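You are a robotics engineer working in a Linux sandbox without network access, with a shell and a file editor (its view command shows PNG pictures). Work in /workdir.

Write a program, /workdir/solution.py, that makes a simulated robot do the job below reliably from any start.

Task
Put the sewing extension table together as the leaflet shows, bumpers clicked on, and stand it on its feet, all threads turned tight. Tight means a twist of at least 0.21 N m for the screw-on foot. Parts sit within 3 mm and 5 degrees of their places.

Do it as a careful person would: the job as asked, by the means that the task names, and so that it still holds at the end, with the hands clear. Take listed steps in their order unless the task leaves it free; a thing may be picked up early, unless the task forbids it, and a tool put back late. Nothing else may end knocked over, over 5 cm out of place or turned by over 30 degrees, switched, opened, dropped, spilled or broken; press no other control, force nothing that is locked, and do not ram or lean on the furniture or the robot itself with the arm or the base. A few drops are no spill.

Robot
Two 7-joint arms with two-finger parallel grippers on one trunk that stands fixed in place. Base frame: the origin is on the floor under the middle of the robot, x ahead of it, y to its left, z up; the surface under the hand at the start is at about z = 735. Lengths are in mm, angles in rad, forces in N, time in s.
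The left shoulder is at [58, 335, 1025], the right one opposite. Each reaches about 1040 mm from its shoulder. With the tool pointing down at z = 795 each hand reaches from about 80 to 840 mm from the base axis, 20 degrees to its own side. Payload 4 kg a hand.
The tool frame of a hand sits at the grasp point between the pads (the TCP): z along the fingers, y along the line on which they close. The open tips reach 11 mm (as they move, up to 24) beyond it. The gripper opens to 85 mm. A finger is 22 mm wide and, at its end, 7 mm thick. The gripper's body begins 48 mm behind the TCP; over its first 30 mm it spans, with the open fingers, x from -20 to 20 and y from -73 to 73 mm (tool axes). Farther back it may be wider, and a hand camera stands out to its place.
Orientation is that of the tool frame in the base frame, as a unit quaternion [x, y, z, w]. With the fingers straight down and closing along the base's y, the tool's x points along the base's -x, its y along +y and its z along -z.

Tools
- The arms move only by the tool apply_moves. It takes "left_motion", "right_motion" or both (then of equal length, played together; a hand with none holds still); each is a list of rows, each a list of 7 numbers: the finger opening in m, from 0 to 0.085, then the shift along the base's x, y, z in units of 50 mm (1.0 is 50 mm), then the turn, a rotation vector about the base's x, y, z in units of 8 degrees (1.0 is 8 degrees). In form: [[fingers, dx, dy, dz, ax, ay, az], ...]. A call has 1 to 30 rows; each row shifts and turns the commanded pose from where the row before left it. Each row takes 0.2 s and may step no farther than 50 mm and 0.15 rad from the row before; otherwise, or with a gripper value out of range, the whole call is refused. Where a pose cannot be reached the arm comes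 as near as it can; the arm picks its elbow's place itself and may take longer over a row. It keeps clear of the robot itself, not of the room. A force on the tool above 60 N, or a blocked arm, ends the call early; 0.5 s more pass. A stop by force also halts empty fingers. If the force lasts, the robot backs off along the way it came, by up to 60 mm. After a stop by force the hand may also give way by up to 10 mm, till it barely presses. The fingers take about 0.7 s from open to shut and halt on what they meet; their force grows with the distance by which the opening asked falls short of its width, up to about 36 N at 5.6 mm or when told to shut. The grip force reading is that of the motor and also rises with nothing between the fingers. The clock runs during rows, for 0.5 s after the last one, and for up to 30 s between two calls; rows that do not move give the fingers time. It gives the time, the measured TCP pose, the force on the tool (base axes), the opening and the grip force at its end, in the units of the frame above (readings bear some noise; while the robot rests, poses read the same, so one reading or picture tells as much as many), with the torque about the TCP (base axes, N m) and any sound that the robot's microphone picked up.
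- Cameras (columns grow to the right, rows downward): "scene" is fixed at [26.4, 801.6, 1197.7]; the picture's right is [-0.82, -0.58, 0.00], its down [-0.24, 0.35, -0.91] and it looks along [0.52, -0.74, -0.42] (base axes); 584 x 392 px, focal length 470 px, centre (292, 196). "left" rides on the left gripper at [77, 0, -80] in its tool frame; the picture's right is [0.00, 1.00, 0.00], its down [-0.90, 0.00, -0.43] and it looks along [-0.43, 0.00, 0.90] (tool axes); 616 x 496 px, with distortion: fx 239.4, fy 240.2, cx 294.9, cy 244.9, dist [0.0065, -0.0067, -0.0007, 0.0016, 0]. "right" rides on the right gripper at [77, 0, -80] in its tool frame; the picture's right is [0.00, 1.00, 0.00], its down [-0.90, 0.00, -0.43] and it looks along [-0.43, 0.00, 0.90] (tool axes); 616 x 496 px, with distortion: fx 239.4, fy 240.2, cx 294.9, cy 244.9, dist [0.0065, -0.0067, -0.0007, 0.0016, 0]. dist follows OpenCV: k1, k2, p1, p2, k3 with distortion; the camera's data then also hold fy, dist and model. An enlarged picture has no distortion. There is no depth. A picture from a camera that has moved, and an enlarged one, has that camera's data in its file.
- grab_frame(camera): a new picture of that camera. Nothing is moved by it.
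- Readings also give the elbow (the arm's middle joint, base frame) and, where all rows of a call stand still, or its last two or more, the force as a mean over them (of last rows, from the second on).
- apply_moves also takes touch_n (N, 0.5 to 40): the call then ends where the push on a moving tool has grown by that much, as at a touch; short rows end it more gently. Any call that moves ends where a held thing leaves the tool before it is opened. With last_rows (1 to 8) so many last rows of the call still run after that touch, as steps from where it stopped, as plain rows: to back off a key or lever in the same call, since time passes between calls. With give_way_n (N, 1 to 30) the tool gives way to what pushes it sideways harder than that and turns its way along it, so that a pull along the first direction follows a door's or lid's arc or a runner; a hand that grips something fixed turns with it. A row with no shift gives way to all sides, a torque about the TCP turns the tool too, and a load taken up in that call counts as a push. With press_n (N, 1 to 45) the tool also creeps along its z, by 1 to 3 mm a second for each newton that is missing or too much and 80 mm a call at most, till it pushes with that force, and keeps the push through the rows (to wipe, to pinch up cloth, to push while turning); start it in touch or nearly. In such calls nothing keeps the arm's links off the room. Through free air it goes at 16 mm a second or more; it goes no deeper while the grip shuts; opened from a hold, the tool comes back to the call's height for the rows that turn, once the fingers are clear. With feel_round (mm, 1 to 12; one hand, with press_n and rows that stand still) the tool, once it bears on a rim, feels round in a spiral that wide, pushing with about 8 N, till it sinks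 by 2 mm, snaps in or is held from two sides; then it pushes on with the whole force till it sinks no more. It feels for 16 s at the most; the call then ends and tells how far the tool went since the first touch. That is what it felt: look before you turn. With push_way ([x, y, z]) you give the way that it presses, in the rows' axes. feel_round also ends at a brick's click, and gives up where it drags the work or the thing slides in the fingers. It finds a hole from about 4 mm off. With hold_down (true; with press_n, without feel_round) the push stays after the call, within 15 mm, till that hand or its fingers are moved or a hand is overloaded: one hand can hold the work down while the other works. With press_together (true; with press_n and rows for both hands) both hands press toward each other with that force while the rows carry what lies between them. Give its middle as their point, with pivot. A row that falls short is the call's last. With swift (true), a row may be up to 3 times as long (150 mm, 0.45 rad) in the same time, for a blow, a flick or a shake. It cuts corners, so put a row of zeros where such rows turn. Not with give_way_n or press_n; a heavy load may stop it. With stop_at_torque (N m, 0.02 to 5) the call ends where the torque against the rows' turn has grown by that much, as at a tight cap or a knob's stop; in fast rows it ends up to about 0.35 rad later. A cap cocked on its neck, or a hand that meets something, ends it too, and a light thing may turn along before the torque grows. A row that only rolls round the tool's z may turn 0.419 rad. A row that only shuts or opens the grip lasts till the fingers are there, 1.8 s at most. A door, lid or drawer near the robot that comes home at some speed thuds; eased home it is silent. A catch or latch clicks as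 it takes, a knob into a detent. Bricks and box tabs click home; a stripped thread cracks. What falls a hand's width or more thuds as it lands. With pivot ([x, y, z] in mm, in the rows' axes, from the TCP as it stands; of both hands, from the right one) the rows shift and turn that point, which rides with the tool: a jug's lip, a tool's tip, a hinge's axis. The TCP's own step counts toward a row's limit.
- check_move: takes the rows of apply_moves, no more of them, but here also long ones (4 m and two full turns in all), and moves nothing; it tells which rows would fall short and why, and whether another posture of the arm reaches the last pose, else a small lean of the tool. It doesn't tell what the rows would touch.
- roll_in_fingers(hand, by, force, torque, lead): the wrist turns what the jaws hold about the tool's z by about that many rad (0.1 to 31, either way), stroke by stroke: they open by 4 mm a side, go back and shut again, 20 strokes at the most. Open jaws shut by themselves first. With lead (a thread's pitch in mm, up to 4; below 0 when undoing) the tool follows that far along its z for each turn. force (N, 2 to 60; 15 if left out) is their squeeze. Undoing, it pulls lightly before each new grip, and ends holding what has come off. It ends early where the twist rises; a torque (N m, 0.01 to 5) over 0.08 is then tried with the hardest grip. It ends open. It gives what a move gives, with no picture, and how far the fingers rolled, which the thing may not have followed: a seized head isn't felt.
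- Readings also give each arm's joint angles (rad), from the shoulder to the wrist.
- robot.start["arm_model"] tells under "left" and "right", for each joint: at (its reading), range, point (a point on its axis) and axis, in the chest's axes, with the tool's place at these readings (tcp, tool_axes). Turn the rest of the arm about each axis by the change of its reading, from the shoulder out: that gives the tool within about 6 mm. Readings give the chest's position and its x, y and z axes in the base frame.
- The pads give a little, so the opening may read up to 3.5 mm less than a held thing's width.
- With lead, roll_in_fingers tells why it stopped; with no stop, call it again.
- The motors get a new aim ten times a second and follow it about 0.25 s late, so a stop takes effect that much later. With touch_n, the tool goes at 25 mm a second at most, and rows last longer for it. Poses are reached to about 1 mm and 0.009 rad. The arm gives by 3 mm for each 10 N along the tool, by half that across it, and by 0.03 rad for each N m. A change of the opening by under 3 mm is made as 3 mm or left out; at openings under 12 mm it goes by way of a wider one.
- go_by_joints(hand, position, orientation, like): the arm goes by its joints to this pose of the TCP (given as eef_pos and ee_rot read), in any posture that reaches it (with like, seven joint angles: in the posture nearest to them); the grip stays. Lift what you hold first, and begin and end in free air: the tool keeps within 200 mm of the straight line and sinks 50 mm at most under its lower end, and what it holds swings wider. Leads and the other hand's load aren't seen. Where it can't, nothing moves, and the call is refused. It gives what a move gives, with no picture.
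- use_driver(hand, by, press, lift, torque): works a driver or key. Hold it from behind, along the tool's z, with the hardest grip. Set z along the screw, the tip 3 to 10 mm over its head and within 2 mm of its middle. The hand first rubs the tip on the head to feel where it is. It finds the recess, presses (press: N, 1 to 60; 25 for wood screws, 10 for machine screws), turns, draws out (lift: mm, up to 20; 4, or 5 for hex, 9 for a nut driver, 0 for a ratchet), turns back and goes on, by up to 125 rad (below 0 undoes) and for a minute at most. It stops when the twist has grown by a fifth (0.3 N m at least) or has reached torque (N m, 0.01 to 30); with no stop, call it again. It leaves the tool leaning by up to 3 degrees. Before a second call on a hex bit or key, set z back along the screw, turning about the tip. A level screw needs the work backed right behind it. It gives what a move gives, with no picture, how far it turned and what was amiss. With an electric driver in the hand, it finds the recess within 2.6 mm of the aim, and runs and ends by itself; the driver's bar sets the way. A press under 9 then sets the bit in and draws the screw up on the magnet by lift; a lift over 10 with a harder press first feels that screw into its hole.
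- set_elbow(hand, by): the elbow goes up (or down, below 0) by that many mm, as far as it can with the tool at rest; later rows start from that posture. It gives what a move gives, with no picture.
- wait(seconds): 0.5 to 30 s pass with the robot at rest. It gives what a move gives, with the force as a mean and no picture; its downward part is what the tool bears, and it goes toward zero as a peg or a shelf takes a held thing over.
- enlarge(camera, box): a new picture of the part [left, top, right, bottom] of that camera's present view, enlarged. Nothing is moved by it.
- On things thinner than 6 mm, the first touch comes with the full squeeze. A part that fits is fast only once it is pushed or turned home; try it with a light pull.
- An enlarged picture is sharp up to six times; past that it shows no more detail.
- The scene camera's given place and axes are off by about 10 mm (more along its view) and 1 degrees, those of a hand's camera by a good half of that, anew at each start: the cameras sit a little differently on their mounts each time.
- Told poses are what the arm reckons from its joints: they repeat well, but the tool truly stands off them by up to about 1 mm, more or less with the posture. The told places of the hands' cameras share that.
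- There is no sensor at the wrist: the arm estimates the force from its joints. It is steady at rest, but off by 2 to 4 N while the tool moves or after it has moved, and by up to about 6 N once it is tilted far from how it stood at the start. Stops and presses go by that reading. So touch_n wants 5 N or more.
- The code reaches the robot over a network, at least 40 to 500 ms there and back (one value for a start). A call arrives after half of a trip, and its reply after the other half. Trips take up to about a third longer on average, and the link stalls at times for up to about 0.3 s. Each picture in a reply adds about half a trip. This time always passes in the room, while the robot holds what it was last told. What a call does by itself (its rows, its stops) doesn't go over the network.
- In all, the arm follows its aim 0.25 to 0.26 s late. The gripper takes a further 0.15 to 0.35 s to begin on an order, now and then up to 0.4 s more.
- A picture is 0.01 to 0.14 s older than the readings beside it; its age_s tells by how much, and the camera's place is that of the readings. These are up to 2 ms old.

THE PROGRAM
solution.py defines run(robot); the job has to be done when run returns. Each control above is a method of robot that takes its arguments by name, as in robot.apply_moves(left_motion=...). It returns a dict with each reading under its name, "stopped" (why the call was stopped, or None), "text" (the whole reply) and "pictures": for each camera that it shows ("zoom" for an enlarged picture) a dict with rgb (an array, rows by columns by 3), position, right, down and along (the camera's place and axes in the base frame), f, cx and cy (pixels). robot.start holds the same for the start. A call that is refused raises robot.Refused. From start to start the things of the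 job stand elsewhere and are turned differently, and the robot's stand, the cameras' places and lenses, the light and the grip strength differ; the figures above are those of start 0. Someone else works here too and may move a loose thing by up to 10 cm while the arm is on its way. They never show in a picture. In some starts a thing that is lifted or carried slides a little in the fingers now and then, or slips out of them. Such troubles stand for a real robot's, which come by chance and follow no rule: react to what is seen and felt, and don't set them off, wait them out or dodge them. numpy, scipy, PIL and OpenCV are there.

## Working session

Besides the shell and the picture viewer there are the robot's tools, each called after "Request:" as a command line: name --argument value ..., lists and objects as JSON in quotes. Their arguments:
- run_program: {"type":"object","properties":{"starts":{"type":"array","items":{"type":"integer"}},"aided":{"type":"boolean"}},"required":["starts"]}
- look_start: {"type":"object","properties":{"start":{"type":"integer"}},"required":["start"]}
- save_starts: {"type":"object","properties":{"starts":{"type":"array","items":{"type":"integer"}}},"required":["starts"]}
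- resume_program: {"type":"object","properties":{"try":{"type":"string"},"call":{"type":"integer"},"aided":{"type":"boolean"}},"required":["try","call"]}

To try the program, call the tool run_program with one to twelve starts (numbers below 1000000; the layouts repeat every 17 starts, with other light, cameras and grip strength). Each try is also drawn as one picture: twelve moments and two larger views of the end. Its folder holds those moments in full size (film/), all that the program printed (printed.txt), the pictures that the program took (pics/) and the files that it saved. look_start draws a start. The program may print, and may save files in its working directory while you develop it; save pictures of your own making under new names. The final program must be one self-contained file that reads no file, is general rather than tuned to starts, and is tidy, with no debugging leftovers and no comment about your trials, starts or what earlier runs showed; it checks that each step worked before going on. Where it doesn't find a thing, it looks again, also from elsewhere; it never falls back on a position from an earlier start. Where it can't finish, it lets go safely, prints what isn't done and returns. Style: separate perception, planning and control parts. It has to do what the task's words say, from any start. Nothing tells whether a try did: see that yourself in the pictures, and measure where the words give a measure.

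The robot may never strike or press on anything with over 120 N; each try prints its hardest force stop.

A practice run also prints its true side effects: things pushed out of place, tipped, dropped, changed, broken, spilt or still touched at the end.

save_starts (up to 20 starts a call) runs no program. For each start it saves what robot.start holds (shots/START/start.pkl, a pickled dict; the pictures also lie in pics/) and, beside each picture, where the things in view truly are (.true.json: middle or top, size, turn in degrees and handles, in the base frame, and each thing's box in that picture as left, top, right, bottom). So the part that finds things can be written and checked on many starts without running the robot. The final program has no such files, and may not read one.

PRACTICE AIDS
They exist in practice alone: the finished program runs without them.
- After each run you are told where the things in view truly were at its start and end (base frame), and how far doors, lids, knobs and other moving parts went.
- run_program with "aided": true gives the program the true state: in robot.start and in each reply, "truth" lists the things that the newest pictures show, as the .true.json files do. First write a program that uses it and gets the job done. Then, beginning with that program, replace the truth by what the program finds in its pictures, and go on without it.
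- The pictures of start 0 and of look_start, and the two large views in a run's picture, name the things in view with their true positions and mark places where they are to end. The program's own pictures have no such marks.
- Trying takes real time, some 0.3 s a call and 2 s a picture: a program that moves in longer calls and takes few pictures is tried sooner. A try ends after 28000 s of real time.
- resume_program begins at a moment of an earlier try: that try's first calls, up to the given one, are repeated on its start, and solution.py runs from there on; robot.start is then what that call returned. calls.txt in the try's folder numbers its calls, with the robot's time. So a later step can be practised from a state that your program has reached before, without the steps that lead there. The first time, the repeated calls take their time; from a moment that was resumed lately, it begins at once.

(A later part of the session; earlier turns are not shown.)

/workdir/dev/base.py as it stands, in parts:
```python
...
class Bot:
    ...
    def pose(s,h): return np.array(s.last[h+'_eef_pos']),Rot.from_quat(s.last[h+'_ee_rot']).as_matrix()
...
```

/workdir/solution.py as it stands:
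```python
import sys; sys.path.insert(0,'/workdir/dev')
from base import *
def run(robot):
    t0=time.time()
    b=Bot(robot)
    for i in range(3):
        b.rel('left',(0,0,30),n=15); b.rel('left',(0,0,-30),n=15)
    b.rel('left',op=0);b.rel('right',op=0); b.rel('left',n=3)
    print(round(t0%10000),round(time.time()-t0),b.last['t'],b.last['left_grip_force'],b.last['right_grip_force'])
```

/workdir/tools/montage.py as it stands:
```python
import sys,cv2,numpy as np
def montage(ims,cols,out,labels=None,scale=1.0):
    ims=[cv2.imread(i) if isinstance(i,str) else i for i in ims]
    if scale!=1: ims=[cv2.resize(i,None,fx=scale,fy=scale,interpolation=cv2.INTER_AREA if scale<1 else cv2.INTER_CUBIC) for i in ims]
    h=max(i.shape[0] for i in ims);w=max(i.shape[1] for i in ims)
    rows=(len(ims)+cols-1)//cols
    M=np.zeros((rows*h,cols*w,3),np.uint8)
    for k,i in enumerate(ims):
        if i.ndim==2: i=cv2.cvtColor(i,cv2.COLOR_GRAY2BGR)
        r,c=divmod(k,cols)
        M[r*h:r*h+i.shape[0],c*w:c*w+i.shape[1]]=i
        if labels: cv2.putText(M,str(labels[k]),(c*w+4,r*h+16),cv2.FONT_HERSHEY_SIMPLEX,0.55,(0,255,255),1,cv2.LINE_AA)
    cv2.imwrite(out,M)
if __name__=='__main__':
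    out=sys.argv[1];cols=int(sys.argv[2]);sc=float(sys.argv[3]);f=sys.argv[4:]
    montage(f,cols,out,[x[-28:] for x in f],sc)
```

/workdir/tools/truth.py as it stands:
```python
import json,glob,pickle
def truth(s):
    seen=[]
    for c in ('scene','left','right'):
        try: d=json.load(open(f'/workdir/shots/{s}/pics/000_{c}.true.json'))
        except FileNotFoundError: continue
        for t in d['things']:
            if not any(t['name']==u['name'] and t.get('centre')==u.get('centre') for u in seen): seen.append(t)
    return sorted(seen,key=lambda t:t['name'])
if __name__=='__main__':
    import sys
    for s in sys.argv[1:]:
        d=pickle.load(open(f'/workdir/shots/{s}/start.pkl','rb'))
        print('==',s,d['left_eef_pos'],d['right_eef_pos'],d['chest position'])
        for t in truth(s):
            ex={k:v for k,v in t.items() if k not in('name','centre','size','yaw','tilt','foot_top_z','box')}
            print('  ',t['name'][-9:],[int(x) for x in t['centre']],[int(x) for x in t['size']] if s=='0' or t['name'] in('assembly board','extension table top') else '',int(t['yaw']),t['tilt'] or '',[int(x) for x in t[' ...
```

View /workdir/start0/pics/000_scene.png

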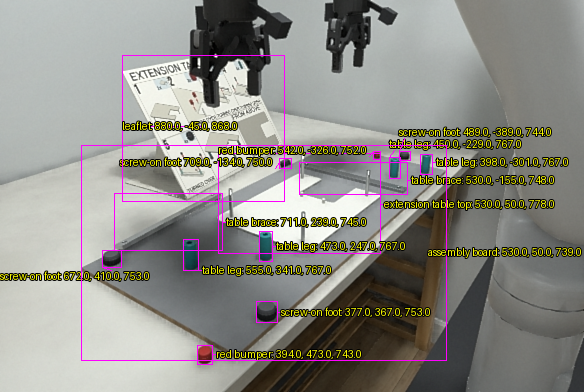

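```bash
cd /workdir; python3 tools/truth.py 1 2 3 5 6 7 8 9 10 11 12 13 14 15 16 | sed 's/  */ /g' | sed 's/w-on //; s/table //; s/ed bumper/bump/; s/ble brace/brace/' | tr '\n' ';' | sed 's/;==/\n==/g' | sed 's/\[744, 7[0-9]*\]//g; s/, /,/g; s/  */ /g'; ls view | head -50; ls runs/004_start4/pics | head
```

```text
== 1 [434.1,151.4,1061.8] [507.3,-194.1,1036.4] [0.1,-0.1,1025.0]; bly board [533,55,739] [800,340,9] -91 [735,744] ; top [533,55,778] [300,220,67] -91 [744,811] ; bump [354,267,744] -89 90 [734,754] ; bump [537,-344,752] -131 ; foot [494,407,753] 62 ; foot [569,-246,753] 109 ; foot [686,483,744] 23 [735,753] ; foot [585,-383,744] -177 [735,753] ; brace [535,259,748] -2 ; brace [531,-150,748] 0 ; leg [703,125,767] 151 ; leg [433,-278,767] 67 ; leg [687,317,767] 141 ; leg [636,-327,767] 124 
== 2 [501.0,209.4,1054.7] [462.9,-285.8,1021.3] [0.1,0.1,1024.8]; bly board [430,-50,739] [800,340,9] -90 [735,744] ; top [430,-50,778] [300,220,67] -90 [744,811] ; leaflet [758,-74,868] -93 [735,1000] ; bump [292,273,752] -132 ; bump [317,-428,752] 174 ; foot [422,145,753] 109 ; foot [567,-394,753] 50 ; foot [273,226,753] -80 ; foot [387,-366,753] 71 ; brace [587,-6,748] -91 ; brace [430,-255,748] 1 ; leg [304,376,758] -38 [735,781] ; leg [471,-488,758] -122 [735,781] ; leg [588,306,767] 47 ; leg [597,-292,767] -89 
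== 3 [420.4,344.6,1073.4] [373.0,-52.4,1067.0] [0.0,-0.0,1024.8]; bly board [436,92,739] [800,340,9] -89 [735,744] ; top [436,92,778] [300,220,67] -89 [744,811] ; bump [280,97,752] -67 ; bump [252,-92,743] 153 [735,751] ; foot [396,461,753] 150 ; foot [600,86,753] 73 ; foot [455,488,753] 6 ; foot [492,-300,753] -141 ; brace [383,310,748] -173 ; brace [583,-311,748] -86 4 [735,760] ; leg [589,446,767] 101 ; leg [437,-339,758] -83 [735,781] ; leg [591,258,767] 15 ; leg [275,-58,767] 156 
== 5 [553.7,294.3,986.4] [519.0,-161.0,1025.0] [-0.0,-0.0,1024.8]; bly board [480,100,739] [800,340,9] -90 [735,744] ; top [506,54,778] [300,220,67] 0 [744,811] ; leaflet [865,176,868] -103 [735,1000] ; bump [606,367,752] 176 ; bump [494,-160,752] -148 ; foot [647,216,753] -103 ; foot [608,-240,753] -73 ; foot [303,201,750] 109 34 [732,768] ; foot [658,-164,750] -128 28 [732,767] ; brace [480,305,748] -1 ; brace [480,-105,748] 1 ; leg [586,521,758] -70 [735,781] ; leg [478,-289,767] -128 ; leg [630,470,767] -4 ; leg [599,-339,758] -100 [735,781] 
== 6 [439.6,135.0,1062.0] [502.3,-293.7,1035.2] [-0.1,0.1,1024.7]; bly board [385,-36,739] [800,340,9] -89 [735,744] ; top [385,-36,778] [300,220,67] -89 [744,811] ; leaflet [732,95,868] -93 [735,1000] ; bump [231,235,752] 68 ; bump [261,-279,752] -137 ; foot [434,251,753] 28 ; foot [534,-162,753] 155 ; foot [314,229,753] 60 ; foot [379,-333,753] 127 ; brace [507,279,748] 92 ; brace [550,-365,748] 74 ; leg [277,155,767] 33 ; leg [526,-102,767] 175 ; leg [255,418,758] -65 [735,781] ; leg [349,-250,767] 4 
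== 7 [511.8,443.0,985.9] [458.7,-30.0,993.4] [-0.0,0.1,1024.7]; bly board [389,85,739] [800,340,9] -89 [735,744] ; top [400,101,778] [300,220,67] -18 [744,811] ; leaflet [742,-22,868] -95 [735,1000] ; bump [246,441,752] 127 ; bump [525,-273,752] 42 ; foot [531,494,750] 91 33 [735,766] ; foot [388,-325,749] 29 24 [733,765] ; foot [360,408,753] 14 ; foot [266,-232,753] 116 ; brace [387,290,748] 0 ; brace [392,-120,748] 2 ; leg [400,336,767] 28 ; leg [523,-219,767] 67 ; leg [340,353,767] 74 ; leg [358,-167,767] -173 
== 8 [493.2,388.1,1084.8] [533.0,-104.5,980.7] [0.0,0.0,1024.8]; bly board [379,99,739] [800,340,9] -90 [735,744] ; top [460,43,778] [300,220,67] 180 [744,811] ; leaflet [746,136,868] -87 [735,1000] ; bump [289,447,752] 85 ; bump [326,-165,752] 63 ; foot [446,492,753] 87 ; foot [536,-268,753] -61 ; foot [513,532,744] 119 [735,753] ; foot [314,-335,744] 29 [735,753] ; brace [378,304,748] -1 ; brace [380,-106,748] 1 ; leg [333,416,767] 5 ; leg [478,-276,767] 2 ; leg [400,253,767] 46 ; leg [260,-199,767] -3 
== 9 [536.6,527.4,979.1] [376.0,-24.2,1014.7] [0.2,0.1,1024.9]; bly board [391,140,739] [800,340,9] -88 [735,744] ; top [391,140,778] [300,220,67] -88 [744,811] ; leaflet [720,74,868] -81 [735,1000] ; bump [221,215,752] 74 ; bump [346,-321,743] 16 [735,751] ; foot [548,473,753] -87 ; foot [333,-207,753] 67 ; foot [482,402,753] 64 ; foot [525,-125,753] -96 ; hort slat [535,906,765] 0 [740,790] ; brace [253,468,748] -86 ; brace [397,-65,748] 3 ; leg [466,538,767] 48 ; leg [530,109,767] 155 ; leg [580,522,745] 87 90 [731,760] ; leg [529,14,767] 180 
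== 10 [530.2,534.4,1003.3] [376.3,-0.8,1030.0] [-0.1,-0.0,1024.7]; bly board [480,150,739] [800,340,9] -90 [735,744] ; top [480,150,778] [300,220,67] -90 [744,811] ; bump [573,582,743] -90 [735,751] ; bump [636,-289,743] 42 [735,751] ; foot [406,573,744] 13 [735,753] ; foot [439,-129,753] 67 ; foot [509,523,753] -29 ; foot [554,-231,753] 45 ; brace [480,355,748] -1 ; brace [327,71,748] -84 ; leg [618,572,758] 107 [735,781] ; leg [679,11,745] -98 90 [731,760] ; leg [378,478,767] -119 ; leg [396,-201,767] -126 
== 11 [425.7,338.6,1079.9] [372.4,-51.3,1069.5] [-0.0,-0.1,1024.8]; bly board [470,39,739] [800,340,9] -89 [735,744] ; top [470,39,778] [300,220,67] -89 [744,811] ; bump [543,322,752] 9 ; bump [577,-218,752] -128 ; foot [609,394,753] 41 ; foot [345,-325,753] -164 ; foot [537,269,753] 64 ; foot [309,-60,753] -87 ; brace [367,399,748] 96 ; brace [473,-166,748] 2 ; leg [425,473,758] 161 [735,781] ; leg [580,-349,767] -156 ; leg [609,50,767] -78 ; leg [593,-309,767] 91 
== 12 [483.7,247.2,1052.5] [434.7,-149.7,1081.0] [-0.0,0.1,1024.9]; bly board [434,51,739] [800,340,9] -91 [735,744] ; top [434,51,778] [300,220,67] -91 [744,811] ; leaflet [786,13,868] -73 [735,1000] ; bump [274,331,752] -91 ; bump [477,-193,752] -116 ; foot [321,307,753] 113 ; foot [581,-41,753] -24 ; foot [419,433,753] 32 ; foot [423,-355,750] 61 37 [732,769] ; brace [436,256,748] -2 ; brace [432,-154,748] 0 ; leg [484,326,767] 66 ; leg [276,-8,767] -102 ; leg [591,154,767] -68 ; leg [507,-383,745] -1 90 [731,760] 
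== 13 [478.5,257.2,992.7] [521.7,-151.5,983.0] [-0.2,0.2,1024.7]; bly board [530,150,739] [800,340,9] -90 [735,744] ; top [596,105,778] [300,220,67] 81 [744,811] ; bump [709,325,744] 88 90 [734,754] ; bump [533,-237,752] 24 ; foot [377,232,753] -136 ; foot [660,-247,753] 98 ; foot [669,412,753] 76 ; foot [554,-169,753] 81 ; brace [367,467,748] -87 ; brace [368,23,748] 92 ; leg [589,345,767] 168 ; leg [586,-245,767] 60 ; leg [479,522,767] -98 ; leg [603,-169,767] 80 
== 14 [535.2,389.6,996.5] [376.5,-2.3,1029.6] [-0.2,0.1,1024.5]; bly board [480,100,739] [800,340,9] -90 [735,744] ; top [480,100,778] [300,220,67] -90 [744,811] ; leaflet [875,158,868] -93 [735,1000] ; bump [512,487,752] -47 ; bump [622,-329,743] -61 [735,751] ; foot [335,192,753] 78 ; foot [635,96,753] -48 ; foot [549,399,753] 35 ; foot [328,-20,753] 28 ; brace [431,339,748] 179 ; brace [480,-105,748] 1 ; leg [322,448,767] -123 ; leg [418,-248,767] 34 ; leg [636,254,767] 67 ; leg [343,-148,767] 53 
== 15 [433.2,154.1,1087.5] [498.8,-299.0,995.3] [0.0,-0.1,1024.8]; bly board [541,-38,739] [800,340,9] -91 [735,744] ; top [541,-38,778] [300,220,67] -91 [744,811] ; bump [590,281,752] 98 ; bump [668,-245,752] 105 ; foot [366,113,750] 113 32 [732,768] ; foot [391,-182,753] 32 ; foot [438,323,753] 70 ; foot [458,-403,753] -52 ; brace [544,167,748] -2 ; brace [494,-249,748] 7 ; leg [551,246,767] 177 ; leg [703,-351,767] -152 ; leg [705,102,767] 35 ; leg [393,-324,767] 23 
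== 16 [474.1,265.6,1001.6] [446.1,-112.4,1045.4] [0.1,-0.1,1024.8]; bly board [439,57,739] [800,340,9] -90 [735,744] ; top [439,57,778] [300,220,67] -90 [744,811] ; leaflet [797,16,868] -76 [735,1000] ; bump [605,454,752] 59 ; bump [352,-293,752] -118 ; foot [545,340,753] 144 ; foot [614,-307,750] 28 33 [732,768] ; foot [273,173,753] 36 ; foot [399,-332,753] 136 ; brace [440,262,748] -1 ; brace [596,-14,748] -98 ; leg [484,387,767] -40 ; leg [578,-201,767] -172 ; leg [605,301,767] -115 ; leg [344,-182,767] -120 ;m.png
m2.png
000_left.json
000_left.png
000_right.json
000_right.png
000_scene.json
000_scene.png
005_left.json
005_left.png
006_zoom.json
006_zoom.png
```

```bash
cd /workdir; python3 tools/montage.py view/m.png 3 0.8 shots/0/pics/000_left.png shots/0/pics/000_right.png shots/9/pics/000_left.png shots/13/pics/000_left.png shots/6/pics/000_right.png shots/10/pics/000_right.png; python3 -c "
import pickle,numpy as np
d=pickle.load(open('shots/0/start.pkl','rb'))
np.set_printoptions(precision=2,suppress=True,linewidth=200)
for h in ('left','right'):
    m=d['arm_model'][h]
    for k in m: print(h,k,np.array(m[k]).tolist())
print(d.keys()); print({k:v for k,v in d['pictures']['left'].items() if k!='rgb'})
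"
```

```text
left at [-0.31486, 0.46373, -0.70599, 1.44618, 0.30229, 1.34216, 2.73441]
left range [[-3.05433, 3.05433], [-2.19911, 2.19911], [-3.05433, 3.05433], [0.03491, 2.53073], [-3.05433, 3.05433], [-2.04204, 2.04204], [-3.05433, 3.05433]]
left point [[60.0, 330.0, -128.4], [58.3, 335.1, 0.0], [145.9, 370.3, 188.2], [233.3, 393.7, 378.2], [417.7, 307.6, 332.8], [512.4, 266.5, 308.7], [512.3, 266.3, 141.3]]
left axis [[0.0, 0.0, -1.0], [-0.3097, 0.9508, 0.0], [0.4254, 0.1386, 0.8944], [0.316, 0.9033, -0.2902], [0.8943, -0.3857, -0.2267], [0.396, 0.9183, -0.0004], [-0.0002, -0.0003, -1.0]]
left slides [False, False, False, False, False, False, False]
left tcp [512.3, 266.3, -0.8]
left tool_axes [[-1.0, -0.0001, 0.0002], [-0.0001, 1.0, -0.0003], [-0.0002, -0.0003, -1.0]]
right at [0.16179, 0.56985, -0.47962, 1.23674, 0.25482, 1.39242, 2.5234]
right range [[-3.05433, 3.05433], [-2.19911, 2.19911], [-3.05433, 3.05433], [0.03491, 2.53073], [-3.05433, 3.05433], [-2.04204, 2.04204], [-3.05433, 3.05433]]
right point [[60.0, -330.0, -128.4], [60.9, -335.3, 0.0], [173.9, -323.3, 177.1], [282.6, -299.9, 355.9], [446.1, -175.4, 320.7], [530.9, -114.6, 302.1], [530.9, -114.2, 134.6]]
right axis [[0.0, 0.0, 1.0], [-0.1611, 0.9869, 0.0], [-0.5325, -0.0869, -0.842], [-0.5264, 0.813, 0.249], [-0.8008, -0.5724, 0.1761], [-0.5814, 0.8136, 0.0009], [-0.0006, -0.0016, 1.0]]
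right slides [False, False, False, False, False, False, False]
right tcp [530.9, -113.9, -7.4]
right tool_axes [[-1.0, -0.0022, -0.0006], [-0.0022, 1.0, 0.0016], [0.0006, 0.0016, -1.0]]
dict_keys(['stopped', 'text', 't', 'left_eef_pos', 'left_ee_rot', 'left_ft_force', 'left_torque', 'left_opening', 'left_grip_force', 'left_joint angles', 'left_elbow', 'right_eef_pos', 'right_ee_rot', 'right_ft_force', 'right_torque', 'right_opening', 'right_grip_force', 'right_joint angles', 'right_elbow', 'chest position', 'chest axes', 'pictures', 'arm_model'])
{'position': array([ 435.4,  266.9, 1104.6]), 'right': array([-0.,  1., -0.]), 'down': array([0.9 , 0.  , 0.43]), 'along': array([ 0.43, -0.  , -0.9 ]), 'f': 239.4, 'cx': 294.9, 'cy': 244.9, 'fy': 240.2, 'dist': array([ 0.01, -0.01, -0.  ,  0.  ,  0.  ]), 'model': 'radial', 'age_s': 0.04}
```

View /workdir/view/m.png

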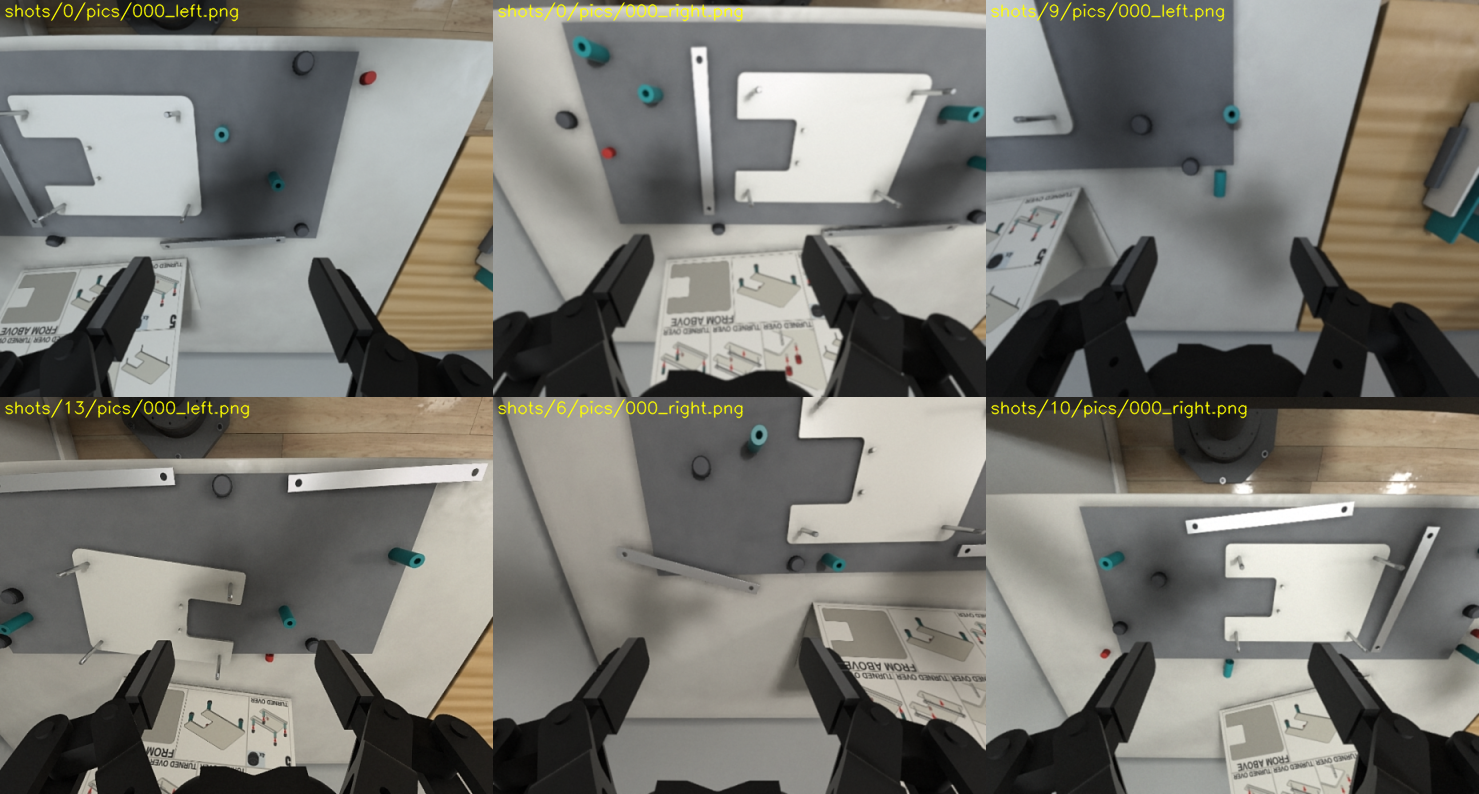

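```bash
cd /workdir; for r in 006 007 008; do ls runs/${r}_start4/pics/*.png | tr '\n' ' ' | sed 's#runs/[0-9]*_start4/pics/##g'; echo; done; python3 tools/montage.py view/m.png 4 0.62 $(ls runs/006_start4/pics/*zoom.png | head -4) $(ls runs/007_start4/pics/*.png | grep -v 000_ | head -12)
```

```text
000_left.png 000_right.png 000_scene.png 006_zoom.png 010_zoom.png 013_zoom.png 017_zoom.png 022_zoom.png 
000_left.png 000_right.png 000_scene.png 013_left.png 018_left.png 024_left.png 032_left.png 036_left.png 038_zoom.png 051_zoom.png 055_zoom.png 058_zoom.png 061_zoom.png 064_zoom.png 067_zoom.png 
102_zoom.png 
```

View /workdir/view/m.png

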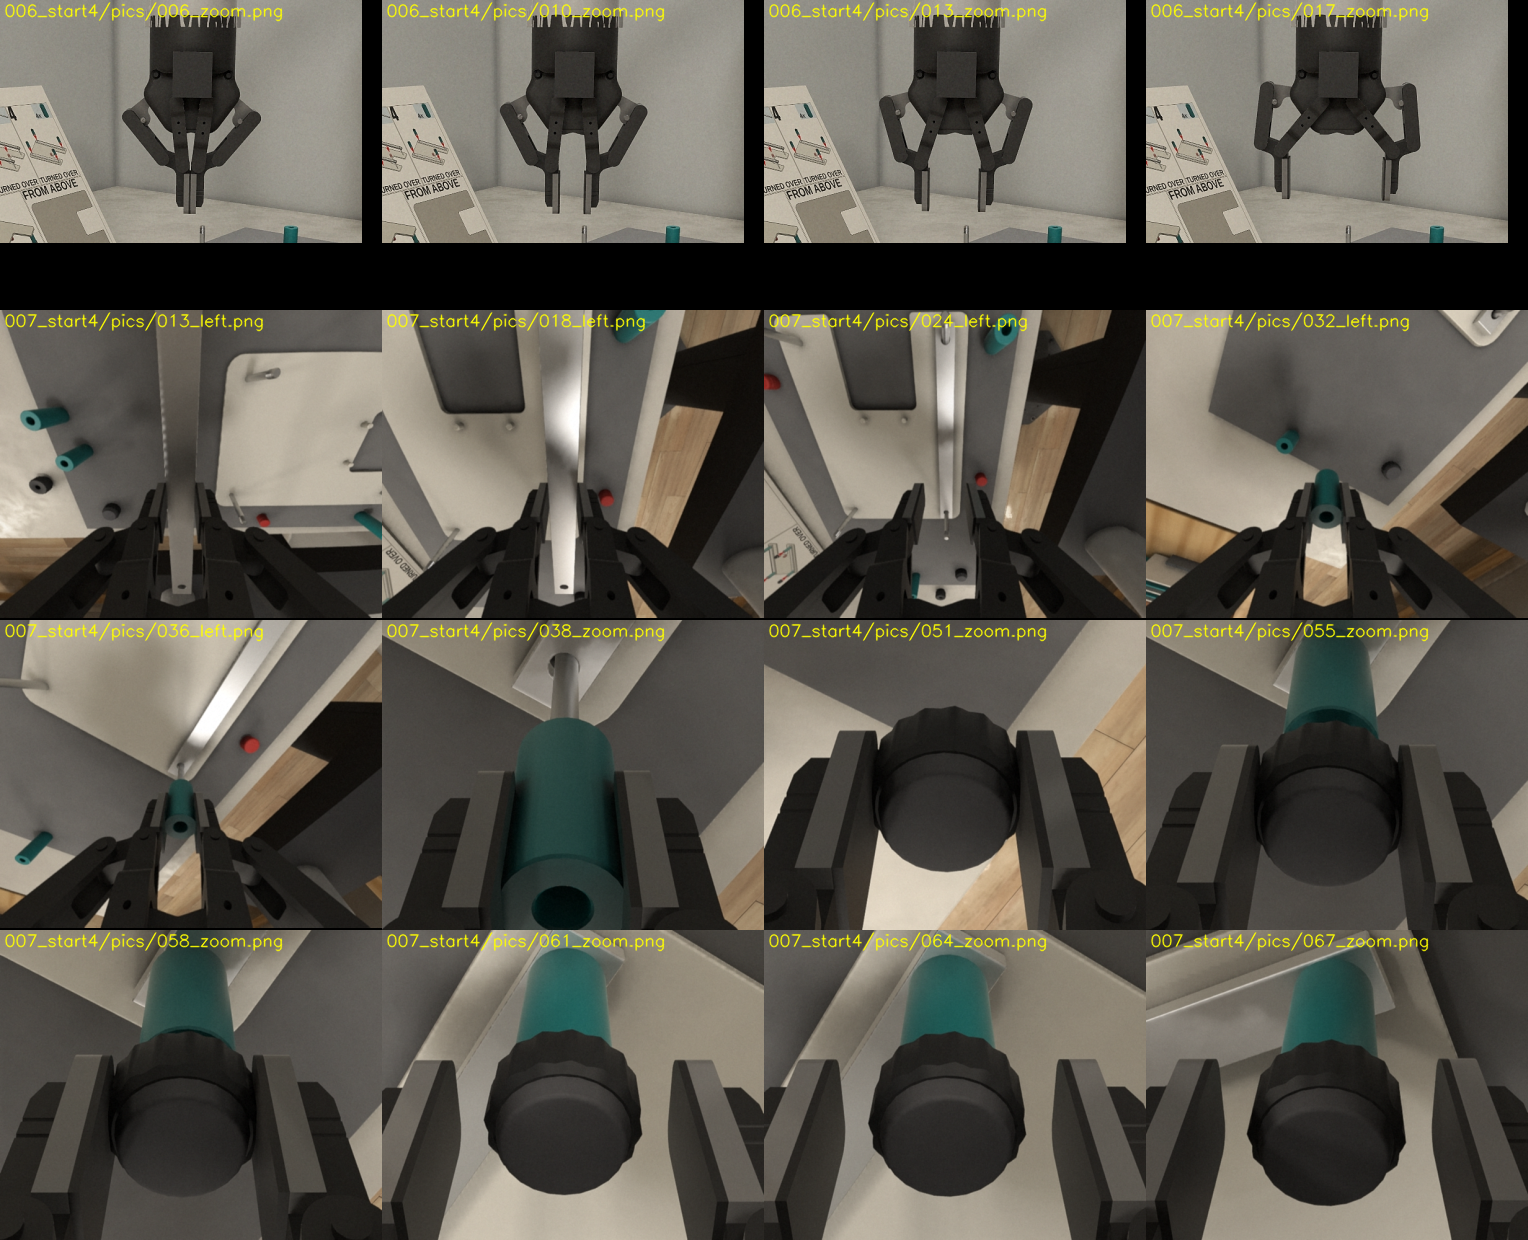

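```bash
mkdir -p /workdir/dev/src && cd /workdir/dev/src && cat > 00_head.py <<'EOF'
"""Puts the sewing extension table together and stands it on its feet.

The file has five parts: models, perception, planning, control and the job itself.
Lengths are in mm, angles in rad, forces in N and twists in N m.
"""
import functools
import itertools
from dataclasses import dataclass, field

import cv2
import numpy as np
from scipy import ndimage
from scipy.spatial.transform import Rotation


class Setback(Exception):
    """A step went wrong in a way that a fresh look and another try may mend."""


class GaveUp(Exception):
    """The job cannot be finished."""
EOF
cat > 10_geometry.py <<'EOF'
# ======================================================================================
# Models: geometry
# ======================================================================================

X, Y, Z = np.eye(3)
DEG = np.pi / 180


def length(vectors):
    return np.sqrt(np.sum(np.square(vectors), axis=-1))


def unit(vectors):
    return vectors / np.maximum(length(vectors), 1e-12)[..., None]


def level(vector):
    """The horizontal part of a vector."""
    return vector * (X + Y)


def heading(angle):
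    """Horizontal unit vectors at the given angles from x."""
    return np.stack([np.cos(angle), np.sin(angle), np.zeros_like(angle)], axis=-1)


def circle(count):
    return heading(np.arange(count) * 2 * np.pi / count)


def turn(vector):
    """The rotation matrix of a rotation vector."""
    return cv2.Rodrigues(np.asarray(vector, float))[0]


def turn_of(matrix):
    """The rotation vector of a rotation matrix."""
    return Rotation.from_matrix(matrix).as_rotvec()


def angle_between(a, b):
    return np.arctan2(length(np.cross(a, b)), np.dot(a, b))


def swing(a, b):
    """The shortest rotation vector that takes direction a to direction b."""
    return unit(np.cross(a, b)) * angle_between(a, b)


def axes(z, x):
    """Right-handed axes with this z, and with an x as near to the given one as can be."""
    z = unit(z)
    y = unit(np.cross(z, x))
    return np.column_stack([np.cross(y, z), y, z])


class Pose:
    """A frame: origin p and axes R (as columns) in an outer frame."""

    def __init__(self, p=(0, 0, 0), R=np.eye(3)):
        self.p, self.R = np.array(p, float), np.array(R, float)
        self.x, self.y, self.z = self.R.T

    def __matmul__(self, other):
        return Pose(self.put(other.p), self.R @ other.R)

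    def inverse(self):
        return Pose(-self.p @ self.R, self.R.T)

    def put(self, points):
        """Points of this frame, in the outer frame."""
        return np.asarray(points) @ self.R.T + self.p

    def take(self, points):
        """Points of the outer frame, in this frame."""
        return (points - self.p) @ self.R

    def shifted(self, shift):
        return Pose(self.p + shift, self.R)

    def at_height(self, height):
        return self.shifted(Z * (height - self.p[2]))

    def turned(self, vector, about=None):
        """Turned by a rotation vector of the outer frame, about a point or the own origin."""
        about, matrix = self.p if about is None else about, turn(vector)
        return Pose(about + matrix @ (self.p - about), matrix @ self.R)


def spread(low, high, step):
    """Evenly spaced values from low to high, at most a step apart."""
    return np.linspace(low, high, int(np.ceil((high - low) / step)) + 1)


def crossing(start, ray, half):
    """The range of t in which start + t * ray lies between -half and half."""
    ray = np.where(abs(ray) < 1e-9, 1e-9, ray)
    a, b = (-half - start) / ray, (half - start) / ray
    return np.minimum(a, b), np.maximum(a, b)


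class Solid:
    """A convex body that is centred on its pose and reaches `half` along each axis."""

    def __init__(self, pose, half):
        self.pose, self.half = pose, np.array(half, float)

    def moved(self, pose):
        return type(self)(pose @ self.pose, self.half)

    def distance(self, points):
        """How far the points lie outside the body; below zero inside it."""
        excess = self.excess(self.pose.take(points))
        return length(np.maximum(excess, 0)) + np.minimum(excess.max(axis=-1), 0)

    def hides(self, eye, points, margin):
        """Which points the body, grown by a margin, hides from the eye."""
        start = self.pose.take(eye)
        enter, leave = self.passage(start, self.pose.take(points) - start, self.half + margin)
        return np.maximum(enter, 0) < np.minimum(leave, 1)

    def skin(self, step):
        """Points all over the surface."""
        grid = np.stack(np.meshgrid(*[spread(-h, h, step) for h in self.half]), axis=-1).reshape(-1, 3)
        return self.pose.put(self.wrap(grid[(abs(grid) > self.half - 1e-6).any(axis=1)]))


class Box(Solid):
    @staticmethod
    def spanning(x, y, z):
        ends = np.array([x, y, z], float)
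        return Box(Pose(ends.mean(axis=1)), np.ptp(ends, axis=1) / 2)

    def excess(self, points):
        return abs(points) - self.half

    def passage(self, start, rays, half):
        enter, leave = crossing(start, rays, half)
        return enter.max(axis=-1), leave.min(axis=-1)

    def wrap(self, points):
        return points


class Cylinder(Solid):
    @staticmethod
    def spanning(radius, z, x=0, y=0):
        return Cylinder(Pose((x, y, np.mean(z))), (radius, radius, np.ptp(z) / 2))

    def excess(self, points):
        return np.stack([length(points[..., :2]), abs(points[..., 2])], axis=-1) - self.half[1:]

    def passage(self, start, rays, half):
        pace = np.maximum(length(rays[..., :2]), 1e-9)
        nearest = -(rays[..., :2] @ start[:2]) / pace ** 2
        miss = length(start[:2] + nearest[..., None] * rays[..., :2])
        chord = np.sqrt(np.maximum(half[0] ** 2 - miss ** 2, 0)) / pace
        enter, leave = crossing(start[2], rays[..., 2], half[2])
        return np.maximum(enter, nearest - chord), np.minimum(leave, nearest + chord)

    def wrap(self, points):
        flat = level(points)
        return points - flat + unit(flat) * abs(flat).max(axis=1, keepdims=True)


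def placed(solids, pose):
    return [solid.moved(pose) for solid in solids]


def hidden(solids, eye, points, margin):
    """Which points any of the solids hides from the eye."""
    result = np.zeros(points.shape[:-1], bool)
    for solid in solids:
        result |= solid.hides(eye, points, margin)
    return result


def gap(solids, points, enough=30.0):
    """The least distance between solids and points, counted up to `enough`."""
    centre = (points.min(axis=0) + points.max(axis=0)) / 2
    radius = length(points - centre).max()
    for solid in solids:
        if solid.distance(centre) - radius < enough:
            enough = min(enough, solid.distance(points).min())
    return enough
EOF
cat > 12_robot_model.py <<'EOF'
# ======================================================================================
# Models: the robot
# ======================================================================================

FULLY_OPEN = 85.0
PAD_HALF_WIDTH = 11.0
ARM_RADIUS = 52.0
HAND_BODY = [
    Cylinder.spanning(39, (-170, -108)),
    Box.spanning((-57, -33), (-18, 18), (-126, -88)),
    Box.spanning((30, 101), (-16, 16), (-125, -89)),
    Box.spanning((-46, 80), (-46, 46), (-215, -150)),
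]


def tip_reach(opening):
    """How far the finger tips reach beyond the TCP."""
    return float(np.interp(opening, (20, 30, 45, 60, 85), (24, 23.5, 21.8, 19, 11.1)))


def finger_solids(opening):
    """Tips, pads, knuckles and links of both fingers, in the tool frame."""
    tip, inner, solids = tip_reach(opening), opening / 2, []
    for sign in (-1, 1):
        for half_width, y, z in ((PAD_HALF_WIDTH, (inner, inner + 7), (tip - 7, tip)),
                                 (PAD_HALF_WIDTH, (inner, inner + 13.5), (tip - 44, tip - 7)),
                                 (20, (inner, inner + 38), (tip - 62, tip - 40)),
                                 (20, (7, 64 + 0.15 * opening), (-110, tip - 62))):
            solids.append(Box.spanning((-half_width, half_width), sign * np.array(y), z))
    return solids


def hand_solids(opening):
    return finger_solids(opening) + HAND_BODY + [Box.spanning((-36, 36), (-40, 40), (-110, -70))]


@functools.lru_cache(maxsize=None)
def hand_skin(opening):
    """Points on the hand in the tool frame, densest where it comes nearest to things."""
    return np.vstack([solid.skin(np.interp(solid.pose.p[2], (-150, -70, 0), (22, 12, 5.5)))
                      for solid in hand_solids(opening)])


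class Chain:
    """The kinematics of one arm. Postures keep the elbow above the line from shoulder to wrist."""

    MARGIN = np.array([0.1, 0.1, 0.1, 0.06, 0.1, 0.08, 0.12])
    LEAST_BEND = 0.3

    def __init__(self, start, side):
        model = start["arm_model"][side]
        chest = Pose(start["chest position"], np.transpose(start["chest axes"]))
        self.rest = np.array(model["at"])
        self.low, self.high = np.transpose(model["range"]) + [self.MARGIN, -self.MARGIN]
        self.low[3] = self.LEAST_BEND
        self.points = chest.put(model["point"])
        self.axes = unit(np.array(model["axis"]) @ chest.R.T)
        self.tool = chest @ Pose(model["tcp"], axes(np.array(model["tool_axes"][2]), model["tool_axes"][0]))
        self.shoulder = np.array([*self.points[0, :2], self.points[1, 2]])
        self.cross = np.array([np.cross(np.eye(3), axis) for axis in self.axes])

    def forward(self, joints):
        """The tool's pose, and a point and the axis of each joint."""
        change = (joints - self.rest)[:, None, None]
        turns = np.eye(3) + np.sin(change) * self.cross + (1 - np.cos(change)) * (self.cross @ self.cross)
        matrix, shift, points, joint_axes = np.eye(3), np.zeros(3), np.empty((7, 3)), np.empty((7, 3))
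        for i in range(7):
            points[i], joint_axes[i] = matrix @ self.points[i] + shift, matrix @ self.axes[i]
            matrix = matrix @ turns[i]
            shift = points[i] - matrix @ self.points[i]
        return Pose(shift, matrix) @ self.tool, points, joint_axes

    def guess(self, pose):
        """A posture close to the one that reaches a pose, or None if it lies out of reach."""
        upper, fore = length(self.points[3] - self.points[1]), length(self.points[5] - self.points[3])
        wrist = pose.p - pose.z * length(self.tool.p - self.points[5]) - self.shoulder
        span = length(wrist)
        if not upper - fore < span < upper + fore:
            return None
        bend = np.arccos((span ** 2 - upper ** 2 - fore ** 2) / (2 * upper * fore))
        lean = angle_between(Z, wrist) - np.arcsin(fore * np.sin(bend) / span)
        joints = np.array([np.arctan2(wrist[1], wrist[0]) * np.sign(self.axes[0, 2]), lean, 0, bend, 0, 0, 0])
        tool, _, joint_axes = self.forward(joints)
        hinge = swing(tool.z, pose.z)
        along, across = hinge @ joint_axes[5], hinge @ np.cross(joint_axes[4], joint_axes[5])
        sense = -1 if along < -0.5 * abs(across) else 1
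        joints[4:6] = np.arctan2(sense * across, sense * along), sense * length(hinge)
        tool, _, joint_axes = self.forward(joints)
        joints[6] = swing(tool.x, pose.x) @ joint_axes[6]
        return joints

    def reach(self, pose, near=None):
        """The joint angles for a pose, within their ranges; None if there are none."""
        joints = self.guess(pose) if near is None else np.array(near)
        if joints is None:
            return None
        for _ in range(25):
            tool, points, joint_axes = self.forward(joints)
            error = np.r_[(pose.p - tool.p) / 300, cv2.Rodrigues(pose.R @ tool.R.T)[0].ravel()]
            if abs(error).max() < 2e-3:
                return joints if np.all((self.low < joints) & (joints < self.high)) else None
            slopes = np.vstack([np.cross(joint_axes, tool.p - points).T / 300, joint_axes.T]) * (1, 1, 0.2, 1, 1, 1, 1)
            step = slopes.T @ np.linalg.solve(slopes @ slopes.T + 2e-4 * np.eye(6), error) * (1, 1, 0.2, 1, 1, 1, 1)
            joints = joints + step * min(1, 0.5 / abs(step).max())
        return None

    def bones(self, joints):
        """Points along the middle of the arm, from its foot to the hand's flange."""
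        tool, points, _ = self.forward(joints)
        corners = [self.shoulder - 250 * Z, self.shoulder, points[3], points[5], tool.put((0, 0, -190))]
        return np.vstack([np.linspace(a, b, 10) for a, b in zip(corners, corners[1:])])
EOF
cd /workdir && cat > dev/build.py <<'EOF'
"""build.py [devmodule...]  -> solution.py (with the named dev modules appended)"""
import sys,glob,os
def source(extra=()):
    files=sorted(glob.glob('/workdir/dev/src/*.py'))+[f'/workdir/dev/{e}.py' for e in extra]
    return '\n\n\n'.join(open(f).read().strip('\n') for f in files)+'\n'
def load(extra=()):
    import types
    src=source(extra); open('/tmp/sol_dev.py','w').write(src)
    m=types.ModuleType('solution'); m.__file__='/tmp/sol_dev.py'; sys.modules['solution']=m
    exec(compile(src,'/tmp/sol_dev.py','exec'),m.__dict__); return m
if __name__=='__main__':
    src=source(sys.argv[1:]); compile(src,'solution.py','exec'); open('/workdir/solution.py','w').write(src); print(len(src.split('\n')),'lines')
EOF
cat > /tmp/t.py <<'EOF'
import sys,pickle,time; sys.path.insert(0,'/workdir/dev')
import build; S=build.load(); globals().update(vars(S))
np.set_printoptions(precision=2,suppress=True,linewidth=200)
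d=pickle.load(open('/workdir/shots/0/start.pkl','rb'))
print(len(hand_skin(40)))
for side in ('left','right'):
    ch=Chain(d,side); print(ch.shoulder, ch.forward(ch.rest)[0].p, length(ch.points[3]-ch.points[1]),length(ch.points[5]-ch.points[3]))
    rng=np.random.default_rng(0); ok=0; t=time.time(); worst=0;nn=0
    for i in range(300):
        q=np.array([rng.uniform(-1,1),rng.uniform(0,1.2),0,rng.uniform(.4,2.4),rng.uniform(-1.2,1.2),rng.uniform(-1.9,1.9),rng.uniform(-2.9,2.9)])
        p=ch.forward(q)[0]; r=ch.reach(p); 
        if r is not None: ok+=1; worst=max(worst,abs(r[2])); nn+=abs(r-q).max()<.2
    print(ok,nn,worst,(time.time()-t)/300)
    for r in (240,260,280,300,400,600,700,720,730):
        print(r,ch.reach(Pose(ch.shoulder*(X+Y)+(r,0,770),axes(-Z,X))), ch.reach(Pose(ch.shoulder*(X+Y)+(r,0,900),axes(-Z,Y))))
EOF
python3 /tmp/t.py
```

```text
1318
[  59.87  329.92 1024.8 ] [ 512.19  266.4  1024.  ] 420.8256235656684 314.4946979716256
300 284 0.010702512522034802 0.0005816411972045898
240 None [-0.01  0.07  0.    2.34  0.    0.73 -1.56]
260 [-0.01  0.52 -0.    2.46  0.    0.16  0.  ] [-0.    0.12  0.    2.29  0.    0.74 -1.57]
280 [-0.    0.53 -0.    2.4   0.    0.21  0.  ] [-0.    0.16  0.    2.24  0.    0.75 -1.57]
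300 [-0.    0.55 -0.    2.33  0.    0.26  0.  ] [-0.    0.2   0.    2.18  0.    0.76 -1.57]
400 [-0.    0.65 -0.    2.01  0.    0.48  0.  ] [-0.    0.39  0.    1.88  0.    0.86 -1.57]
600 [-0.    0.96 -0.    1.23  0.    0.94  0.  ] [-0.    0.81 -0.    1.11  0.    1.23 -1.57]
700 [-0.    1.23 -0.    0.61  0.    1.3   0.  ] [-0.    1.16 -0.    0.35  0.    1.63 -1.57]
720 [-0.    1.33 -0.    0.38  0.    1.43  0.  ] None
730 None None
[  60.13 -330.08 1024.8 ] [ 530.95 -113.79 1017.4 ] 420.79551811378394 314.45736651927353
300 284 0.011193887040219886 0.0005635801951090495
240 None [-0.01  0.07  0.    2.34  0.    0.73  1.58]
260 [-0.01  0.52 -0.    2.46  0.    0.16  0.  ] [-0.01  0.12  0.    2.29  0.    0.74  1.58]
280 [-0.    0.53 -0.    2.4   0.    0.21  0.  ] [-0.01  0.16  0.    2.24  0.    0.75  1.58]
300 [-0.    0.55 -0.    2.33  0.    0.26  0.  ] [-0.    0.2   0.    2.18  0.    0.76  1.58]
400 [-0.    0.65 -0.    2.01  0.    0.48  0.  ] [-0.    0.39  0.    1.89  0.    0.86  1.57]
600 [-0.    0.96 -0.    1.24  0.    0.94  0.  ] [-0.    0.81  0.    1.11  0.    1.23  1.57]
700 [-0.    1.23 -0.    0.61  0.    1.3   0.  ] [-0.    1.16 -0.    0.35  0.    1.63  1.57]
720 [-0.    1.33 -0.    0.38  0.    1.43  0.  ] None
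730 None None
```

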